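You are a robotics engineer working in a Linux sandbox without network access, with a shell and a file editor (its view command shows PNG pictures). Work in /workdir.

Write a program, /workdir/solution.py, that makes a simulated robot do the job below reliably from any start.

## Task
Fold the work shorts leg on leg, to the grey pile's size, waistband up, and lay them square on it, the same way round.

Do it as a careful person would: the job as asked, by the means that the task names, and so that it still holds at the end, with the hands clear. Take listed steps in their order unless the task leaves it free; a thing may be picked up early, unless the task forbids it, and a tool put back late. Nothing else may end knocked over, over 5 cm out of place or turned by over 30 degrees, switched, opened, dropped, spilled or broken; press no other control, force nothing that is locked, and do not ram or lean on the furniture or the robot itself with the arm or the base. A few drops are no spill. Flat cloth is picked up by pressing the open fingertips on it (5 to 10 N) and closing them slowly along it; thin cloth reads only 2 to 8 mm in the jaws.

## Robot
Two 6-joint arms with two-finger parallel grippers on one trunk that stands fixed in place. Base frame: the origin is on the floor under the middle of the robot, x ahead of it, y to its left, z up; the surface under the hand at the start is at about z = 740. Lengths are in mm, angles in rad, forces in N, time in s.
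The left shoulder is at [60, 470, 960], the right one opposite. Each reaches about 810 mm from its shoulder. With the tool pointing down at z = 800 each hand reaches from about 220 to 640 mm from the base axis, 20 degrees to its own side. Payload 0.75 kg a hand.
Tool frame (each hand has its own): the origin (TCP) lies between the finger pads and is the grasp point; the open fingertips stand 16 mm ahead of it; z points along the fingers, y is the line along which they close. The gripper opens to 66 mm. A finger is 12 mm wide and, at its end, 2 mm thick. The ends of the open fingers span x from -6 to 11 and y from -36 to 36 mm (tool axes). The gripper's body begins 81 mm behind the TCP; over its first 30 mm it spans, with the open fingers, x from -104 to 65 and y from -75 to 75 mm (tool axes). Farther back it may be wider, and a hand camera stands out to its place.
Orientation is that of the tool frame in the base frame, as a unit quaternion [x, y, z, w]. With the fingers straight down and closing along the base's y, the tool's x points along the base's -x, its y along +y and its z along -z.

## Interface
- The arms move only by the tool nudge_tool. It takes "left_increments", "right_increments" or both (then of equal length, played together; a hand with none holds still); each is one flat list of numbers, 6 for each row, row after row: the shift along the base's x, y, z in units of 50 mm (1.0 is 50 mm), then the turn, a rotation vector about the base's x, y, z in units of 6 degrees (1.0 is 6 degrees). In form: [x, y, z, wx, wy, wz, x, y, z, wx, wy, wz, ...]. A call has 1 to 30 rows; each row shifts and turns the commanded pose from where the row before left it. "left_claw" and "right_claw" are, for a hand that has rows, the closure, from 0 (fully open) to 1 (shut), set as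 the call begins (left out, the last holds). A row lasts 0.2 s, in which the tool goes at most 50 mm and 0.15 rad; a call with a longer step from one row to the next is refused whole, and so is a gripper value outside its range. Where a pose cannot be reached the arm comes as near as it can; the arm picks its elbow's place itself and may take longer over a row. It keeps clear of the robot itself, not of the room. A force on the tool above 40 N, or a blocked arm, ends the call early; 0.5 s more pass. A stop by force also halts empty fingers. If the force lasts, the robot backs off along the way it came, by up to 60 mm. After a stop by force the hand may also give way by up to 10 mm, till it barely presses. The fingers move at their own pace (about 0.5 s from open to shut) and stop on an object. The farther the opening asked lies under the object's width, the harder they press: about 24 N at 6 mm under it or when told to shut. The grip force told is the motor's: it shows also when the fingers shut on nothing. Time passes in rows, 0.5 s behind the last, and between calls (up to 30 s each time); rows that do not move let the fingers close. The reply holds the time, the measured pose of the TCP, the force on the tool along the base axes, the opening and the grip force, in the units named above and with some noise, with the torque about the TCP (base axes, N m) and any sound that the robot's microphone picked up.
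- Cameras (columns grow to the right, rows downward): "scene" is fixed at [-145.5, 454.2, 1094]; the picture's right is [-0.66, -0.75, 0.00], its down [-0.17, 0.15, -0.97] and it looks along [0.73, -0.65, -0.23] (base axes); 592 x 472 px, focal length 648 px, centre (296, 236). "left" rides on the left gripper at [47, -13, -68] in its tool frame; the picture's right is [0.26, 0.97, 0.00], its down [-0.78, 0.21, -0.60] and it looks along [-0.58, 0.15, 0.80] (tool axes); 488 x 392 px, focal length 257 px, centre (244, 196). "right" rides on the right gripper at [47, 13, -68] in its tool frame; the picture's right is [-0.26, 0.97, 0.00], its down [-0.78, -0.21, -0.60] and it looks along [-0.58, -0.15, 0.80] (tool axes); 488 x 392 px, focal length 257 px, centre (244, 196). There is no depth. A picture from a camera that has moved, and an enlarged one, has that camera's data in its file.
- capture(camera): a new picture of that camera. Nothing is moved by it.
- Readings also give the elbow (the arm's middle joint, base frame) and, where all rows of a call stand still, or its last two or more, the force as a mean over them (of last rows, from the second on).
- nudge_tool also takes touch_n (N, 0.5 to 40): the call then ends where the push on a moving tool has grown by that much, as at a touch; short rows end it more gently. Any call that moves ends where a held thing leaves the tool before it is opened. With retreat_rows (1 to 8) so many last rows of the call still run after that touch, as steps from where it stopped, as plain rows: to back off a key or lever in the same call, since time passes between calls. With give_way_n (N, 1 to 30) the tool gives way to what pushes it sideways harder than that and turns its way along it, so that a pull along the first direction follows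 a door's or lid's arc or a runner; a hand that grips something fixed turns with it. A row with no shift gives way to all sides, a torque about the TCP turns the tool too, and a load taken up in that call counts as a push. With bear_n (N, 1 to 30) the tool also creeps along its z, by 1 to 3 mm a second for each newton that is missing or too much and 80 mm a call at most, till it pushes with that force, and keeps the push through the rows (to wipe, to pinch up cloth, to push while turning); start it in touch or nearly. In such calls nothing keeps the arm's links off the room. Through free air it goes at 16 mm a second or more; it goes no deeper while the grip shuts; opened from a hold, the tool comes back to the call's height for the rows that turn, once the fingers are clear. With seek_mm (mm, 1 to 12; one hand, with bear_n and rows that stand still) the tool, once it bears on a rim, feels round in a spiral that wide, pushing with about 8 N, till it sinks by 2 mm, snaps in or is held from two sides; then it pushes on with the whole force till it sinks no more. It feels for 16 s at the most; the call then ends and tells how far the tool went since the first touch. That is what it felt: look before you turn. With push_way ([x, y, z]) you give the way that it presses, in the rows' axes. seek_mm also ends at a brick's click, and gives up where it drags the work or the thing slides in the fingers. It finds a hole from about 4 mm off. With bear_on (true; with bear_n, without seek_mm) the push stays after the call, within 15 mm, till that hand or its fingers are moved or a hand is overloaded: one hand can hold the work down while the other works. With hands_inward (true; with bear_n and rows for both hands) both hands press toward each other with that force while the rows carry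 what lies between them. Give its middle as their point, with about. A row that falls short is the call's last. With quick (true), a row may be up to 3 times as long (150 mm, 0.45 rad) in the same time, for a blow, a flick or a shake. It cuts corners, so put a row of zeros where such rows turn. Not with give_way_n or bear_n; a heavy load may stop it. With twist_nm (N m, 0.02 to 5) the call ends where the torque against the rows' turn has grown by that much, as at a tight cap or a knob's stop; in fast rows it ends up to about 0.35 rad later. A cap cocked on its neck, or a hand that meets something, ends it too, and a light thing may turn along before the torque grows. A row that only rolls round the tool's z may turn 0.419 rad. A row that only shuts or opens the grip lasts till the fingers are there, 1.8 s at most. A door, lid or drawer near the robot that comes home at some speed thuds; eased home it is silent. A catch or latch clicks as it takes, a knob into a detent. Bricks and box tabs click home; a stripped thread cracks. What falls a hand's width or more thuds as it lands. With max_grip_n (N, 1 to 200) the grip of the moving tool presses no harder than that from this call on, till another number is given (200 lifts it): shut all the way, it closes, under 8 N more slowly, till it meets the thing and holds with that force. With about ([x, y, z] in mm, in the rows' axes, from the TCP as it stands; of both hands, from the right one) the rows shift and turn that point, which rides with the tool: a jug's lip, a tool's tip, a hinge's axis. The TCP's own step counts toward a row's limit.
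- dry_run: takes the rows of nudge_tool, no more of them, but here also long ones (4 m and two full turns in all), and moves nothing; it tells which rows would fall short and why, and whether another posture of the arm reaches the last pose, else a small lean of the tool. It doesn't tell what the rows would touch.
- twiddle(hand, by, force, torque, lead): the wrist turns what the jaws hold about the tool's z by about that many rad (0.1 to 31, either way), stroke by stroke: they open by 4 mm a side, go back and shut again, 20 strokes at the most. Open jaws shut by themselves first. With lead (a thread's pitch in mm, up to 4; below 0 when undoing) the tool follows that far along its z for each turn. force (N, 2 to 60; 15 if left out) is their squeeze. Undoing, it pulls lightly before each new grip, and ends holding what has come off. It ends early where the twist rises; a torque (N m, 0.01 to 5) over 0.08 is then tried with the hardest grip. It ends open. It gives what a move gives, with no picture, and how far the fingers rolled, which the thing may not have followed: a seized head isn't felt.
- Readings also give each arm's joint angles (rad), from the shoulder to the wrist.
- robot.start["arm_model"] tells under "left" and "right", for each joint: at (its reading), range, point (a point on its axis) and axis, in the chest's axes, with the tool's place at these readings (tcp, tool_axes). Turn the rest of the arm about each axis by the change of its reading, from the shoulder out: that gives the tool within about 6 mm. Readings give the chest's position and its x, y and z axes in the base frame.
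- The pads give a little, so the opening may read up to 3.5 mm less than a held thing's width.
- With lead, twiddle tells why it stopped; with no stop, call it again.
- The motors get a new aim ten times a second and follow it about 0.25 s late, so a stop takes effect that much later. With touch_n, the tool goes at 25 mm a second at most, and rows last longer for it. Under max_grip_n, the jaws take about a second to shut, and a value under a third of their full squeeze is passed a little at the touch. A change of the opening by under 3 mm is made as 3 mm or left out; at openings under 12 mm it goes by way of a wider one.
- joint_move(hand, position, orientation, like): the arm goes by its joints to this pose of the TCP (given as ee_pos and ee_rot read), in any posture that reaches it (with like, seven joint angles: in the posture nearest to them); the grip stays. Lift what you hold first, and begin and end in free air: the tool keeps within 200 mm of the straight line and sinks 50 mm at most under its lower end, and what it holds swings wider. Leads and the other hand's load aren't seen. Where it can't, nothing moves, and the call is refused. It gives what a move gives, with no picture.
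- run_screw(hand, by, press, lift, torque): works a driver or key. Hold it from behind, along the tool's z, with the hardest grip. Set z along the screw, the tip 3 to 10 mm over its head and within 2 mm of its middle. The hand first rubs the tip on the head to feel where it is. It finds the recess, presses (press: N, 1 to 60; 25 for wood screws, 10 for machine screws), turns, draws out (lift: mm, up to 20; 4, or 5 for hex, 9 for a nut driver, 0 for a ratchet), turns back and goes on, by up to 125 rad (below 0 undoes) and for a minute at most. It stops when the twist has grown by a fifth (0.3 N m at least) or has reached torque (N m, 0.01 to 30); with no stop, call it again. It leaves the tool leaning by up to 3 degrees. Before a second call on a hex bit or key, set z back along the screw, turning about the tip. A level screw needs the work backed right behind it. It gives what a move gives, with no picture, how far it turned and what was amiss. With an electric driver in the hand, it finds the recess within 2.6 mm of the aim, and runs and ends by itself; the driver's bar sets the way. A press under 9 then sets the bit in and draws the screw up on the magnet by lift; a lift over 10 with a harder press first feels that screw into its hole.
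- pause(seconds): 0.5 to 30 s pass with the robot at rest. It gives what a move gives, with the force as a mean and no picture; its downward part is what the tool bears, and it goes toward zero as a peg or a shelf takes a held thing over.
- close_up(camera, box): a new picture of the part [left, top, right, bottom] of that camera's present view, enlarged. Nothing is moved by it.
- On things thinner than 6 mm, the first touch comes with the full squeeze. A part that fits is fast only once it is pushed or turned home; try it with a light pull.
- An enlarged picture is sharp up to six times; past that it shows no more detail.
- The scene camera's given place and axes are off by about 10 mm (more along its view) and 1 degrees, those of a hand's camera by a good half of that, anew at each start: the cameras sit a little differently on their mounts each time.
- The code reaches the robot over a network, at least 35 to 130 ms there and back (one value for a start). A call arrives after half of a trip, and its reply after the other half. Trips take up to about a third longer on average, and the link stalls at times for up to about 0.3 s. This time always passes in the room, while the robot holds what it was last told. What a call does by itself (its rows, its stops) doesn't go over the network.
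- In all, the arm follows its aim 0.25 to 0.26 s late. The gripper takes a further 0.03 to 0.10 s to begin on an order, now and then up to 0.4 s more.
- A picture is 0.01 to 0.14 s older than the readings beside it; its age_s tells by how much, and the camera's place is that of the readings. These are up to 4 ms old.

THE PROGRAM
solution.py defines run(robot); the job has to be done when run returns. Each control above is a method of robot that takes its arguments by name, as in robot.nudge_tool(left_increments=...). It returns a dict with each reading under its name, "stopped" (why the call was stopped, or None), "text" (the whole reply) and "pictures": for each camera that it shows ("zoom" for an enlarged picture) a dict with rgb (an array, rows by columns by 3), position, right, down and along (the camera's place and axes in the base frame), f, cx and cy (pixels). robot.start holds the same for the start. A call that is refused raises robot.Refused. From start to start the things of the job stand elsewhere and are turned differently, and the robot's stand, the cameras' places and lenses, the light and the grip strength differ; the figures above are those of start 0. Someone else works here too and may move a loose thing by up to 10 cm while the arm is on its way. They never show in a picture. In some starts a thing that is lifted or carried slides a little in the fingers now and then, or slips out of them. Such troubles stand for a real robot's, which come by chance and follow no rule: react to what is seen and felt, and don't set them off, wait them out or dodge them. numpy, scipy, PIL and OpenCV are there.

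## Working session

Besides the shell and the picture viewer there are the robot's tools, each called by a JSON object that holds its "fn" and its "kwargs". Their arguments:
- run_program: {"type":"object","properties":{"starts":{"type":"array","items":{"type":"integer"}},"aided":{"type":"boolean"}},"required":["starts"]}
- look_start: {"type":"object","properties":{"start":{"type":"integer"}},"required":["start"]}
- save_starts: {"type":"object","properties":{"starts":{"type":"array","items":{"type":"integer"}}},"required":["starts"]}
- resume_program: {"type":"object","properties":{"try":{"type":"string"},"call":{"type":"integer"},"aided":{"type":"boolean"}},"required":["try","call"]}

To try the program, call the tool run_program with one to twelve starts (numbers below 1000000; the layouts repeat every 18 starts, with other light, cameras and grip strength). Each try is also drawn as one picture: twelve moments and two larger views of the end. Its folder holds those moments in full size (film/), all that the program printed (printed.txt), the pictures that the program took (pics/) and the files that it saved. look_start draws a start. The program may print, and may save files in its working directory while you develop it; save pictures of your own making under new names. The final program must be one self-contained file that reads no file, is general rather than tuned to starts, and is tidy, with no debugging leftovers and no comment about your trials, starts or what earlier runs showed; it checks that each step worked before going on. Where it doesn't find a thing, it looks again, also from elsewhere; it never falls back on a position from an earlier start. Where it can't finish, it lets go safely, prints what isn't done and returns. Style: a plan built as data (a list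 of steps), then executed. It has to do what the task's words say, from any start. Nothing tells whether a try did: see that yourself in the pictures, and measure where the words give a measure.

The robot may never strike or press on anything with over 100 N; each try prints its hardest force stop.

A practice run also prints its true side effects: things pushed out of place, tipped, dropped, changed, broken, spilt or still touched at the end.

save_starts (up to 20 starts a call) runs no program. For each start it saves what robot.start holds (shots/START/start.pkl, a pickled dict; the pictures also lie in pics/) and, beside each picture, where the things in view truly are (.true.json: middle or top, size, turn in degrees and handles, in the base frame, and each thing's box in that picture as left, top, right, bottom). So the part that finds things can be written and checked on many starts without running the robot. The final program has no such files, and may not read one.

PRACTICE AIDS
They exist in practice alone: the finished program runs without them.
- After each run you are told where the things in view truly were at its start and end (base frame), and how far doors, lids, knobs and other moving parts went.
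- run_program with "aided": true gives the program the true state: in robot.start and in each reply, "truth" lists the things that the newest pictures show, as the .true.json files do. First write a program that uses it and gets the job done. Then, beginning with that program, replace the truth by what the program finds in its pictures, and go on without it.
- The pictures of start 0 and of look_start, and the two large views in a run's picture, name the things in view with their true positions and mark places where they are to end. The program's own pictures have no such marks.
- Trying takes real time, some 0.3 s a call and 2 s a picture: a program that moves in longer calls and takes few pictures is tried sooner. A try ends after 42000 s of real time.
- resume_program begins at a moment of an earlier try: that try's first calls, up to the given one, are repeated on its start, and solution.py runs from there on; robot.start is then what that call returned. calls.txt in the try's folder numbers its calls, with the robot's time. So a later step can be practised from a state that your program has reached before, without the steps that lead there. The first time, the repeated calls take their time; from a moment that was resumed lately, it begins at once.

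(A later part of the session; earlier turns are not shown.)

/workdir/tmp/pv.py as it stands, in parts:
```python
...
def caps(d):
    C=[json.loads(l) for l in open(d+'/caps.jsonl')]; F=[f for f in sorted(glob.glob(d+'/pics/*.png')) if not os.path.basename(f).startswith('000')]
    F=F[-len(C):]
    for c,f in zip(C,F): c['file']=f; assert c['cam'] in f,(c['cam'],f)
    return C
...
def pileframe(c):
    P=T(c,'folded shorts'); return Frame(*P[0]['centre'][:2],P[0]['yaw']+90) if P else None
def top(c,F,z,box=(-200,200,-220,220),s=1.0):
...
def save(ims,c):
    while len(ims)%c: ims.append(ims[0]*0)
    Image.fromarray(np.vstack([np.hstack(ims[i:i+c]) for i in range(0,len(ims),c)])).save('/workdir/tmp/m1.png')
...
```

{"fn": "run_program", "kwargs": {"starts": [90,91,93,94,96,97,99,100,101,103,106,107], "aided": true}}

```text
start 90: the program ran to its end; ended at 280 s after 187 calls; force stops 0; side effects: none; picture: runs/042_start90/film.png
truly, at the start (base frame, mm): work shorts middle [423.0, 0.0, 743.0], its own corners (two of the hem, then the upper outer ends) [[185.0, -317.0, 746.0], [185.0, 317.0, 746.0], [665.0, 198.0, 747.0], [664.0, -195.0, 750.0]], the middle of its top edge [665.0, 0.0, 743.0], 100% lying open; scrap tray middle [280.0, -420.0, 756.0], turned -90.0 degrees
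truly, at the end (base frame, mm): work shorts middle [410.0, 512.0, 783.0], its own corners (two of the hem, then the upper outer ends) [[480.0, 331.0, 782.0], [518.0, 371.0, 781.0], [559.0, 473.0, 771.0], [558.0, 453.0, 782.0]], the middle of its top edge [546.0, 646.0, 795.0], 32% lying open; folded shorts middle [420.0, 485.0, 764.0], turned -84.0 degrees; scrap tray middle [280.0, -420.0, 756.0], turned -90.0 degrees; folded shorts middle [414.0, 483.0, 748.0], turned -85.0 degrees; worn gear middle [305.0, -560.0, 782.0], turned -90.0 degrees; ratchet cover middle [305.0, -573.0, 780.0], turned -90.0 degrees; worn pawl middle [305.0, -592.0, 778.0], turned -90.0 degrees; new gear middle [500.0, -530.0, 765.0], turned -70.0 degrees; new pawl middle [469.0, -619.0, 761.0], turned -55.0 degrees

start 91: the program ran to its end; ended at 50 s after 39 calls; force stops 0; side effects: none; picture: runs/042_start91/film.png
truly, at the start (base frame, mm): work shorts middle [423.0, 0.0, 743.0], its own corners (two of the hem, then the upper outer ends) [[185.0, -317.0, 746.0], [185.0, 317.0, 746.0], [665.0, 198.0, 747.0], [664.0, -195.0, 750.0]], the middle of its top edge [665.0, 0.0, 743.0], 100% lying open; scrap tray middle [280.0, -420.0, 756.0], turned -90.0 degrees
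truly, at the end (base frame, mm): work shorts middle [418.0, -17.0, 743.0], its own corners (two of the hem, then the upper outer ends) [[185.0, -318.0, 744.0], [151.0, 236.0, 742.0], [643.0, 198.0, 746.0], [664.0, -196.0, 749.0]], the middle of its top edge [663.0, 0.0, 743.0], 99% lying open; folded shorts middle [393.0, 475.0, 764.0], turned -87.0 degrees; folded shorts middle [387.0, 480.0, 748.0], turned -90.0 degrees; scrap tray middle [280.0, -420.0, 756.0], turned -90.0 degrees; worn gear middle [305.0, -560.0, 782.0], turned -90.0 degrees; ratchet cover middle [305.0, -573.0, 780.0], turned -90.0 degrees; worn pawl middle [305.0, -592.0, 778.0], turned -90.0 degrees; new gear middle [500.0, -530.0, 765.0], turned -70.0 degrees
FAIL take the hem the camera cannot be brought over the work

start 93: the program ran to its end; ended at 51 s after 37 calls; force stops 0; side effects: none; picture: runs/042_start93/film.png
truly, at the start (base frame, mm): work shorts middle [423.0, 50.0, 743.0], its own corners (two of the hem, then the upper outer ends) [[185.0, -267.0, 746.0], [185.0, 367.0, 746.0], [665.0, 248.0, 747.0], [664.0, -145.0, 750.0]], the middle of its top edge [665.0, 50.0, 743.0], 100% lying open; scrap tray middle [280.0, -370.0, 756.0], turned -90.0 degrees
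truly, at the end (base frame, mm): work shorts middle [417.0, 33.0, 743.0], its own corners (two of the hem, then the upper outer ends) [[185.0, -268.0, 744.0], [149.0, 290.0, 742.0], [641.0, 249.0, 746.0], [664.0, -146.0, 749.0]], the middle of its top edge [663.0, 50.0, 743.0], 99% lying open; folded shorts middle [353.0, 539.0, 764.0], turned -94.0 degrees; worn gear middle [305.0, -510.0, 782.0], turned -90.0 degrees; ratchet cover middle [305.0, -523.0, 780.0], turned -90.0 degrees; scrap tray middle [280.0, -370.0, 756.0], turned -90.0 degrees; folded shorts middle [348.0, 545.0, 748.0], turned -97.0 degrees; worn pawl middle [305.0, -542.0, 778.0], turned -90.0 degrees; new gear middle [500.0, -480.0, 765.0], turned -70.0 degrees; new pawl middle [469.0, -569.0, 761.0], turned -55.0 degrees; leaflet middle [709.0, -570.0, 873.0], turned -90.0 degrees
FAIL take the hem the camera cannot be brought over the work

start 94: the program ran to its end; ended at 312 s after 197 calls; force stops 0; side effects: none; picture: runs/042_start94/film.png
truly, at the start (base frame, mm): work shorts middle [473.0, 50.0, 743.0], its own corners (two of the hem, then the upper outer ends) [[235.0, -267.0, 746.0], [235.0, 367.0, 746.0], [715.0, 248.0, 747.0], [714.0, -145.0, 750.0]], the middle of its top edge [715.0, 50.0, 743.0], 100% lying open; scrap tray middle [330.0, -370.0, 756.0], turned -90.0 degrees; folded shorts middle [501.0, 531.0, 764.0], turned -90.0 degrees
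truly, at the end (base frame, mm): work shorts middle [506.0, 571.0, 782.0], its own corners (two of the hem, then the upper outer ends) [[579.0, 392.0, 778.0], [601.0, 419.0, 773.0], [656.0, 522.0, 774.0], [653.0, 511.0, 785.0]], the middle of its top edge [647.0, 705.0, 795.0], 31% lying open; worn gear middle [355.0, -510.0, 782.0], turned -90.0 degrees; ratchet cover middle [355.0, -523.0, 780.0], turned -90.0 degrees; scrap tray middle [330.0, -370.0, 756.0], turned -90.0 degrees; worn pawl middle [355.0, -542.0, 778.0], turned -90.0 degrees; new gear middle [550.0, -480.0, 765.0], turned -70.0 degrees; new pawl middle [519.0, -569.0, 761.0], turned -55.0 degrees
Not done: the shorts lie on the pile, but not square within its edges.

start 96: the program ran to its end; ended at 52 s after 37 calls; force stops 0; side effects: none; picture: runs/042_start96/film.png
truly, at the start (base frame, mm): work shorts middle [423.0, 100.0, 743.0], its own corners (two of the hem, then the upper outer ends) [[185.0, -217.0, 746.0], [185.0, 417.0, 746.0], [665.0, 298.0, 747.0], [664.0, -95.0, 750.0]], the middle of its top edge [665.0, 100.0, 743.0], 100% lying open; scrap tray middle [280.0, -320.0, 756.0], turned -90.0 degrees
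truly, at the end (base frame, mm): work shorts middle [416.0, 83.0, 743.0], its own corners (two of the hem, then the upper outer ends) [[185.0, -218.0, 744.0], [148.0, 339.0, 742.0], [640.0, 298.0, 745.0], [664.0, -96.0, 749.0]], the middle of its top edge [663.0, 100.0, 743.0], 99% lying open; ratchet cover middle [305.0, -473.0, 780.0], turned -90.0 degrees; worn gear middle [305.0, -460.0, 782.0], turned -90.0 degrees; worn pawl middle [305.0, -492.0, 778.0], turned -90.0 degrees; scrap tray middle [280.0, -320.0, 756.0], turned -90.0 degrees; folded shorts middle [335.0, 610.0, 764.0], turned -88.0 degrees; folded shorts middle [329.0, 616.0, 748.0], turned -91.0 degrees; new gear middle [500.0, -430.0, 765.0], turned -70.0 degrees; new pawl middle [469.0, -519.0, 761.0], turned -55.0 degrees; leaflet middle [708.0, -520.0, 873.0], turned -90.0 degrees
FAIL take the hem the camera cannot be brought over the work

start 97: the program ran to its end; ended at 301 s after 193 calls; force stops 0; side effects: none; picture: runs/042_start97/film.png
truly, at the start (base frame, mm): work shorts middle [473.0, -50.0, 743.0], its own corners (two of the hem, then the upper outer ends) [[235.0, -367.0, 746.0], [235.0, 267.0, 746.0], [715.0, 148.0, 747.0], [714.0, -245.0, 750.0]], the middle of its top edge [715.0, -50.0, 743.0], 100% lying open; scrap tray middle [330.0, -470.0, 756.0], turned -90.0 degrees; folded shorts middle [415.0, 436.0, 764.0], turned -84.0 degrees; folded shorts middle [408.0, 441.0, 748.0], turned -86.0 degrees
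truly, at the end (base frame, mm): work shorts middle [434.0, 469.0, 782.0], its own corners (two of the hem, then the upper outer ends) [[519.0, 303.0, 773.0], [552.0, 326.0, 778.0], [588.0, 439.0, 768.0], [581.0, 447.0, 800.0]], the middle of its top edge [545.0, 624.0, 774.0], 31% lying open; scrap tray middle [330.0, -470.0, 756.0], turned -90.0 degrees; folded shorts middle [445.0, 450.0, 764.0], turned -79.0 degrees; folded shorts middle [445.0, 448.0, 748.0], turned -80.0 degrees; worn gear middle [355.0, -610.0, 782.0], turned -90.0 degrees; ratchet cover middle [355.0, -623.0, 780.0], turned -90.0 degrees; worn pawl middle [355.0, -642.0, 778.0], turned -90.0 degrees; new gear middle [550.0, -580.0, 765.0], turned -70.0 degrees; new pawl middle [519.0, -669.0, 761.0], turned -55.0 degrees
Not done: the shorts lie on the pile, but not square within its edges.

start 99: the program ran to its end; ended at 306 s after 198 calls; force stops 0; side effects: none; picture: runs/042_start99/film.png
truly, at the start (base frame, mm): work shorts middle [473.0, -50.0, 743.0], its own corners (two of the hem, then the upper outer ends) [[235.0, -367.0, 746.0], [235.0, 267.0, 746.0], [715.0, 148.0, 747.0], [714.0, -245.0, 750.0]], the middle of its top edge [715.0, -50.0, 743.0], 100% lying open; scrap tray middle [330.0, -470.0, 756.0], turned -90.0 degrees; new gear middle [550.0, -580.0, 765.0], turned -70.0 degrees; folded shorts middle [382.0, 453.0, 764.0], turned -88.0 degrees; folded shorts middle [375.0, 458.0, 748.0], turned -91.0 degrees
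truly, at the end (base frame, mm): work shorts middle [362.0, 476.0, 783.0], its own corners (two of the hem, then the upper outer ends) [[437.0, 307.0, 775.0], [484.0, 339.0, 778.0], [520.0, 466.0, 770.0], [523.0, 468.0, 799.0]], the middle of its top edge [468.0, 652.0, 779.0], 31% lying open; folded shorts middle [382.0, 446.0, 764.0], turned -78.0 degrees; folded shorts middle [383.0, 440.0, 748.0], turned -78.0 degrees; scrap tray middle [330.0, -470.0, 756.0], turned -90.0 degrees; worn gear middle [355.0, -610.0, 782.0], turned -90.0 degrees; ratchet cover middle [355.0, -623.0, 780.0], turned -90.0 degrees; worn pawl middle [355.0, -642.0, 778.0], turned -90.0 degrees; new gear middle [550.0, -580.0, 765.0], turned -70.0 degrees
Not done: the shorts lie on the pile, but not square within its edges.

start 100: the program ran to its end; ended at 47 s after 37 calls; force stops 0; side effects: none; picture: runs/042_start100/film.png
truly, at the start (base frame, mm): work shorts middle [423.0, 0.0, 743.0], its own corners (two of the hem, then the upper outer ends) [[185.0, -317.0, 746.0], [185.0, 317.0, 746.0], [665.0, 198.0, 747.0], [664.0, -195.0, 750.0]], the middle of its top edge [665.0, 0.0, 743.0], 100% lying open; scrap tray middle [280.0, -420.0, 756.0], turned -90.0 degrees
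truly, at the end (base frame, mm): work shorts middle [417.0, -17.0, 743.0], its own corners (two of the hem, then the upper outer ends) [[185.0, -318.0, 744.0], [149.0, 240.0, 742.0], [642.0, 198.0, 746.0], [664.0, -196.0, 749.0]], the middle of its top edge [663.0, 0.0, 743.0], 99% lying open; folded shorts middle [370.0, 494.0, 764.0], turned -94.0 degrees; folded shorts middle [364.0, 500.0, 748.0], turned -97.0 degrees; scrap tray middle [280.0, -420.0, 756.0], turned -90.0 degrees; worn gear middle [305.0, -560.0, 782.0], turned -90.0 degrees; ratchet cover middle [305.0, -573.0, 780.0], turned -90.0 degrees; worn pawl middle [305.0, -592.0, 778.0], turned -90.0 degrees; new gear middle [500.0, -530.0, 765.0], turned -70.0 degrees
FAIL take the hem the camera cannot be brought over the work

start 101: the program ran to its end; ended at 281 s after 187 calls; force stops 0; side effects: none; picture: runs/042_start101/film.png
truly, at the start (base frame, mm): work shorts middle [423.0, 0.0, 743.0], its own corners (two of the hem, then the upper outer ends) [[185.0, -317.0, 746.0], [185.0, 317.0, 746.0], [665.0, 198.0, 747.0], [664.0, -195.0, 750.0]], the middle of its top edge [665.0, 0.0, 743.0], 100% lying open; scrap tray middle [280.0, -420.0, 756.0], turned -90.0 degrees
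truly, at the end (base frame, mm): work shorts middle [351.0, 523.0, 783.0], its own corners (two of the hem, then the upper outer ends) [[446.0, 348.0, 779.0], [466.0, 375.0, 784.0], [501.0, 507.0, 773.0], [501.0, 488.0, 784.0]], the middle of its top edge [464.0, 679.0, 786.0], 31% lying open; folded shorts middle [372.0, 497.0, 764.0], turned -81.0 degrees; folded shorts middle [374.0, 496.0, 748.0], turned -81.0 degrees; scrap tray middle [280.0, -420.0, 756.0], turned -90.0 degrees; worn gear middle [305.0, -560.0, 782.0], turned -90.0 degrees; ratchet cover middle [305.0, -573.0, 780.0], turned -90.0 degrees; worn pawl middle [305.0, -592.0, 778.0], turned -90.0 degrees; new gear middle [500.0, -530.0, 765.0], turned -70.0 degrees; new pawl middle [469.0, -619.0, 761.0], turned -55.0 degrees
Not done: the shorts lie on the pile, but not square within its edges.

start 103: the program ran to its end; ended at 305 s after 204 calls; force stops 1, the hardest at 40 N; side effects: none; picture: runs/042_start103/film.png
truly, at the start (base frame, mm): work shorts middle [423.0, 0.0, 743.0], its own corners (two of the hem, then the upper outer ends) [[185.0, -317.0, 746.0], [185.0, 317.0, 746.0], [665.0, 198.0, 747.0], [664.0, -195.0, 750.0]], the middle of its top edge [665.0, 0.0, 743.0], 100% lying open; scrap tray middle [280.0, -420.0, 756.0], turned -90.0 degrees; new gear middle [500.0, -530.0, 765.0], turned -70.0 degrees; worn gear middle [305.0, -560.0, 782.0], turned -90.0 degrees; ratchet cover middle [305.0, -573.0, 780.0], turned -90.0 degrees
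truly, at the end (base frame, mm): work shorts middle [355.0, 492.0, 782.0], its own corners (two of the hem, then the upper outer ends) [[443.0, 322.0, 772.0], [474.0, 360.0, 785.0], [502.0, 476.0, 770.0], [496.0, 457.0, 808.0]], the middle of its top edge [467.0, 647.0, 795.0], 32% lying open; folded shorts middle [359.0, 482.0, 764.0], turned -78.0 degrees; scrap tray middle [280.0, -420.0, 756.0], turned -90.0 degrees; worn gear middle [305.0, -560.0, 782.0], turned -90.0 degrees; ratchet cover middle [305.0, -573.0, 780.0], turned -90.0 degrees; worn pawl middle [305.0, -592.0, 778.0], turned -90.0 degrees; new gear middle [500.0, -530.0, 765.0], turned -70.0 degrees; new pawl middle [469.0, -619.0, 761.0], turned -55.0 degrees

start 106: the program ran to its end; ended at 299 s after 192 calls; force stops 0; side effects: none; picture: runs/042_start106/film.png
truly, at the start (base frame, mm): work shorts middle [473.0, -50.0, 743.0], its own corners (two of the hem, then the upper outer ends) [[235.0, -367.0, 746.0], [235.0, 267.0, 746.0], [715.0, 148.0, 747.0], [714.0, -245.0, 750.0]], the middle of its top edge [715.0, -50.0, 743.0], 100% lying open; folded shorts middle [422.0, 450.0, 764.0], turned -87.0 degrees; folded shorts middle [416.0, 455.0, 748.0], turned -90.0 degrees; scrap tray middle [330.0, -470.0, 756.0], turned -90.0 degrees
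truly, at the end (base frame, mm): work shorts middle [422.0, 480.0, 782.0], its own corners (two of the hem, then the upper outer ends) [[493.0, 304.0, 773.0], [512.0, 330.0, 788.0], [589.0, 477.0, 768.0], [580.0, 453.0, 787.0]], the middle of its top edge [542.0, 641.0, 793.0], 32% lying open; folded shorts middle [441.0, 458.0, 764.0], turned -78.0 degrees; scrap tray middle [330.0, -470.0, 756.0], turned -90.0 degrees; folded shorts middle [438.0, 454.0, 748.0], turned -79.0 degrees; worn gear middle [355.0, -610.0, 782.0], turned -90.0 degrees; ratchet cover middle [355.0, -623.0, 780.0], turned -90.0 degrees; worn pawl middle [355.0, -642.0, 778.0], turned -90.0 degrees; new gear middle [550.0, -580.0, 765.0], turned -70.0 degrees
Not done: the shorts lie on the pile, but not square within its edges.

start 107: the program ran to its end; ended at 92 s after 70 calls; force stops 0; side effects: none; picture: runs/042_start107/film.png
truly, at the start (base frame, mm): work shorts middle [473.0, 50.0, 743.0], its own corners (two of the hem, then the upper outer ends) [[235.0, -267.0, 746.0], [235.0, 367.0, 746.0], [715.0, 248.0, 747.0], [714.0, -145.0, 750.0]], the middle of its top edge [715.0, 50.0, 743.0], 100% lying open; folded shorts middle [422.0, 536.0, 764.0], turned -89.0 degrees; scrap tray middle [330.0, -370.0, 756.0], turned -90.0 degrees; folded shorts middle [415.0, 541.0, 748.0], turned -91.0 degrees
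truly, at the end (base frame, mm): work shorts middle [473.0, 50.0, 743.0], its own corners (two of the hem, then the upper outer ends) [[235.0, -267.0, 746.0], [235.0, 367.0, 746.0], [715.0, 248.0, 747.0], [714.0, -145.0, 750.0]], the middle of its top edge [715.0, 50.0, 743.0], 100% lying open; worn gear middle [355.0, -510.0, 782.0], turned -90.0 degrees; ratchet cover middle [355.0, -523.0, 780.0], turned -90.0 degrees; scrap tray middle [330.0, -370.0, 756.0], turned -90.0 degrees; folded shorts middle [422.0, 536.0, 764.0], turned -89.0 degrees; worn pawl middle [355.0, -542.0, 778.0], turned -90.0 degrees; folded shorts middle [415.0, 541.0, 748.0], turned -91.0 degrees; new gear middle [550.0, -480.0, 765.0], turned -70.0 degrees; new pawl middle [519.0, -569.0, 761.0], turned -55.0 degrees
FAIL find the shorts the open shorts were not found
```

```bash
cd /workdir; for s in 90 94 97 99 101 103 106; do echo "=== $s"; grep -E "EDGE \(1, 1, \(15|PICKED|UNPINCH|HALVED|GRIPS|INPILE END|SEAT|FAIL|HOME|SHORT|stopp|force" runs/042_start$s/log.txt | cut -c1-190; done; grep -h SIGHT runs/042_*/log.txt | sort | awk '{printf "%s%s:%s/%s/%s ", ($2!=p?"\n" $2 " ":""), substr($3,1,1),$4,$5,$6; p=$2}'
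```

```text
=== 90
   EDGE (1, 1, (15, 115), 215) 229.76348191319084
   PICKED [3.4]
   EDGE (1, 1, (15, 115), 215) 218.59688720048672
   PICKED [4.8]
   HALVED (188,-8,44.7) [[-1, -310], [-6, -297], [464, -173], [473, -191]] neck [470.  -1.] top 764.0
   HALVED (278,-123,27.7) [[0, -312], [-6, -293], [457, -178], [465, -197]] neck [460.  -5.] top 764.0
   PICKED [6.5, 7.5]
   GRIPS {'left': -36.0, 'right': np.float64(-233.62432578809248)} {'right': np.float64(-6.0), 'left': np.float64(0.0)}
   INPILE END corners [[-137, -110], [46, -160], [141, 153], [-119, 161]] own [[46, -160], [87, -123], [137, -27], [135, -46]] neck [142, 146] top 807.0
   SEAT (-11,-4,1.6) extent [[-133.0, -152.0], [145.0, 159.0]] overhang 5.0
   INPILE END corners [[-139, -108], [86, -124], [142, 152], [-119, 162]] own [[44, -159], [86, -124], [137, -26], [134, -46]] neck [142, 147] top 807.0
HOME (408,498,-2.5) (417,485,5.9)
=== 94
   EDGE (1, 1, (15, 115), 215) 230.73436535734305
   PICKED [3.7]
   EDGE (1, 1, (15, 115), 215) 217.75241150420146
   PICKED [5.5]
   HALVED (183,7,44.2) [[6, -301], [1, -306], [473, -175], [479, -179]] neck [466.  16.] top 765.0
   HALVED (280,-63,27.6) [[5, -305], [0, -304], [467, -175], [471, -182]] neck [454.  13.] top 762.0
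   PICKED [6.6, 6.6]
   GRIPS {'left': -36.0, 'right': np.float64(-235.20031728406275)} {'right': np.float64(-10.0), 'left': np.float64(0.0)}
   INPILE END corners [[52, -159], [137, 152], [-119, 160], [-145, -117]] own [[52, -159], [75, -132], [137, -34], [132, -44]] neck [136, 149] top 801.0
   SEAT (-2,5,2.6) extent [[-201.0, -271.0], [143.0, 154.0]] overhang 106.0
   INPILE END corners [[-145, -118], [52, -159], [136, 151], [-119, 161]] own [[52, -159], [75, -133], [135, -33], [132, -44]] neck [136, 150] top 801.0
HOME (505,539,-0.6) (521,553,4.3)
=== 97
   EDGE (1, 1, (15, 115), 215) 230.77618517216547
   PICKED [3.4]
   EDGE (1, 1, (15, 115), 215) 220.46725843304753
   PICKED [4.8]
#79 t=111 n  l [695.5 109.9 935.4] F=[-4.  1. -1.] w=4.5 g=32.8 r [ 501.7 -229.2  992.1] F=[-5. -2. -3.] w=3.1 g=32.8 stopped in row 6 (left hand): the arm was blocked; the commanded pose is
   HALVED (190,-31,43.6) [[0, -305], [4, -298], [469, -175], [471, -174]] neck [469.   9.] top 779.0
   HALVED (278,-104,26.5) [[0, -306], [3, -298], [460, -184], [461, -182]] neck [463.   4.] top 779.0
   PICKED [5.9, 6.4]
   GRIPS {'left': -36.0, 'right': np.float64(-220.36890624538162)} {'right': np.float64(-4.0), 'left': np.float64(0.0)}
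   INPILE END corners [[80, -143], [132, 151], [-113, 159], [-124, -124]] own [[44, -163], [80, -143], [138, -39], [132, -29]] neck [132, 151] top 808.0
   SEAT (-9,2,1.2) extent [[-205.0, -160.0], [141.0, 154.0]] overhang 51.0
   INPILE END corners [[-123, -123], [81, -142], [131, 152], [-112, 160]] own [[45, -158], [81, -142], [138, -38], [133, -29]] neck [131, 152] top 808.0
HOME (421,438,4.5) (449,450,12.2)
=== 99
   EDGE (1, 1, (15, 115), 215) 223.07654671730273
   PICKED [3.6]
   EDGE (1, 1, (15, 115), 215) 213.70491871843396
   PICKED [4.9]
   HALVED (191,-30,44.8) [[2, -303], [8, -296], [466, -167], [472, -179]] neck [470.  12.] top 776.0
   HALVED (280,-125,27.7) [[3, -305], [7, -297], [459, -172], [467, -188]] neck [465.   4.] top 775.0
   PICKED [6.9, 6.4]
   GRIPS {'left': -36.0, 'right': np.float64(-220.6384046290209)} {'right': np.float64(-4.0), 'left': np.float64(2.0)}
#166 t=257 n left_claw=0.7 l [288.1 249.  786.2] F=[ 0. -1.  3.] w=20.2 g=0.5 r [303.6  60.9 793.2] F=[ 1.  0. -0.] w=19.9 g=0.0  SHORT right hand out of reach, approached as far as the arm 
   INPILE END corners [[-129, -112], [74, -136], [124, 184], [-138, 147]] own [[27, -148], [79, -126], [139, -8], [142, -7]] neck [124, 184] top 815.0
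   SEAT (-6,-15,-3.5) extent [[-213.0, -141.0], [148.0, 180.0]] overhang 72.0
   INPILE END corners [[-131, -110], [73, -135], [127, 184], [-137, 150]] own [[25, -147], [78, -126], [139, -9], [142, -8]] neck [127, 184] top 815.0
HOME (385,454,0.5) (387,441,9.8)
=== 101
   EDGE (1, 1, (15, 115), 215) 228.58324748930818
   PICKED [3.7]
   EDGE (1, 1, (15, 115), 215) 217.3850857568922
   PICKED [4.7]
   HALVED (184,-6,44.1) [[0, -307], [4, -298], [472, -167], [475, -189]] neck [471.   3.] top 766.0
   HALVED (285,-124,25.6) [[6, -310], [9, -301], [467, -169], [468, -193]] neck [463.   1.] top 766.0
   PICKED [6.4, 7.6]
   GRIPS {'left': -36.0, 'right': np.float64(-220.69281824185822)} {'right': np.float64(-4.0), 'left': np.float64(0.0)}
   INPILE END corners [[-140, -111], [77, -135], [118, 172], [-125, 159]] own [[53, -159], [77, -135], [130, -10], [127, -28]] neck [120, 165] top 812.0
   SEAT (-4,-8,-1.5) extent [[-208.0, -152.0], [129.0, 170.0]] overhang 57.0
   INPILE END corners [[-143, -111], [50, -159], [118, 172], [-125, 159]] own [[50, -159], [74, -135], [129, -10], [126, -29]] neck [119, 165] top 812.0
HOME (364,509,-0.9) (372,498,9.9)
=== 103
   EDGE (1, 1, (15, 115), 215) 227.47755663879124
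   PICKED [3.1]
   EDGE (1, 1, (15, 115), 215) 216.55239698009967
   PICKED [4.8]
   HALVED (193,-6,44.9) [[5, -307], [7, -295], [460, -147], [474, -179]] neck [467.  14.] top 772.0
   HALVED (282,-130,27.7) [[8, -311], [10, -298], [456, -153], [470, -188]] neck [461.   6.] top 771.0
#122 t=183 n bear_n=2 l [342.4 412.1 744.8] F=[-1. -2.  1.] w=65.8 g=0.2 roll=-0.3 M=0.14 stopped in row 12 (left hand): the force on the tool passed its limit at 40 N (the readings are from
   PICKED [11.8, 6.4]
   GRIPS {'left': -36.0, 'right': np.float64(-224.40142762259742)} {'right': np.float64(-8.0), 'left': np.float64(0.0)}
   INPILE END corners [[-139, -121], [50, -176], [141, 141], [-104, 156]] own [[50, -176], [86, -144], [139, -36], [128, -53]] neck [141, 139] top 809.0
   SEAT (-10,6,2.4) extent [[-137.0, -159.0], [145.0, 146.0]] overhang 5.0
   INPILE END corners [[-138, -122], [87, -143], [141, 142], [-106, 155]] own [[49, -174], [87, -143], [139, -36], [129, -53]] neck [140, 139] top 808.0
HOME (348,492,0.6) (369,477,11.7)
=== 106
   EDGE (1, 1, (15, 115), 215) 225.4646501487353
   PICKED [3.4]
   EDGE (1, 1, (15, 115), 215) 214.31670473862755
   PICKED [4.8]
   HALVED (194,-25,44.1) [[5, -305], [21, -302], [479, -160], [475, -187]] neck [478.   1.] top 777.0
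   HALVED (275,-112,27.5) [[8, -307], [23, -301], [473, -166], [469, -194]] neck [470.  -2.] top 771.0
   PICKED [6.5, 6.5]
   GRIPS {'left': -36.0, 'right': np.float64(-225.3575089095994)} {'right': np.float64(-2.000000000000057), 'left': np.float64(0.0)}
   INPILE END corners [[38, -150], [136, 169], [-131, 153], [-141, -122]] own [[23, -162], [43, -140], [149, -12], [135, -33]] neck [136, 159] top 810.0
   SEAT (-4,-1,0.9) extent [[-223.0, -215.0], [147.0, 162.0]] overhang 83.0
   INPILE END corners [[-141, -121], [38, -150], [137, 168], [-130, 153]] own [[19, -161], [43, -140], [149, -12], [135, -34]] neck [137, 158] top 810.0
HOME (425,453,1.1) (429,446,3.3)

close_legs T:560/0.51/0.51 T:570/0.44/0.44 T:581/0.44/0.43 T:592/0.49/0.49 T:612/0.51/0.51 T:628/0.46/0.46 T:644/0.49/0.49 T:740/0.83/0.83 T:742/0.81/0.81 T:813/0.78/0.78 T:861/0.78/0.78 
fetch_pile T:106/0.99/0.99 T:195/0.99/0.94 T:223/1.0/0.36 T:241/1.0/0.98 T:27/1.0/1.0 T:279/1.0/0.31 T:280/0.99/0.42 T:310/1.0/0.98 T:328/1.0/0.32 T:394/1.0/0.32 T:479/1.0/0.25 T:49/1.0/0.96 T:63/1.0/1.0 T:70/0.99/0.99 T:92/1.0/1.0 
make_room T:264/1.0/0.99 T:265/0.98/0.94 T:270/0.97/0.9 T:270/0.98/0.96 T:273/0.95/0.93 T:273/1.0/0.99 T:297/0.91/0.9 
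pinch_fold_line T:158/0.97/0.97 T:160/1.0/0.84 T:185/0.98/0.92 T:213/1.0/0.96 T:230/1.0/0.99 T:73/0.93/0.75 T:90/0.97/0.84 
return_pile F:159/0.25/0.09 F:169/0.29/0.09 F:174/0.26/0.16 T:0// T:12/0.67/0.33 T:12/0.83/0.83 T:127/0.7/0.04 T:136/0.3/0.12 T:17/1.0/1.0 T:25/0.88/0.88 T:3/1.0/0.0 T:31/0.9/0.77 T:45/0.76/0.76 T:47/0.89/0.79 T:62/0.94/0.32 T:65/1.0/0.26 T:74/0.82/0.72 
```

```bash
cd /workdir; cat > tmp/lw.sh <<'E'
#!/bin/sh
# lw.sh RUNDIR...: first and last view of the stack in the pile frame
cd /workdir; python3 - "$@" <<'P'
import sys; sys.path.insert(0,'tmp')
from pv import *
ims=[]
for d in sys.argv[1:]:
    R=[c for c in caps('runs/'+d) if c['cam']=='left' and c['step'] in('inspect_stack','return_pile') and pileframe(c)]
    ims+=[top(c,pileframe(c),788,(-185,185,-200,200),1.0) for c in (R[0],R[-1])]
save(ims,4)
P
E
chmod +x tmp/lw.sh; tmp/lw.sh 042_start90 042_start94 042_start97 042_start99 042_start101 042_start103 042_start106
```

```text
(no output)
```

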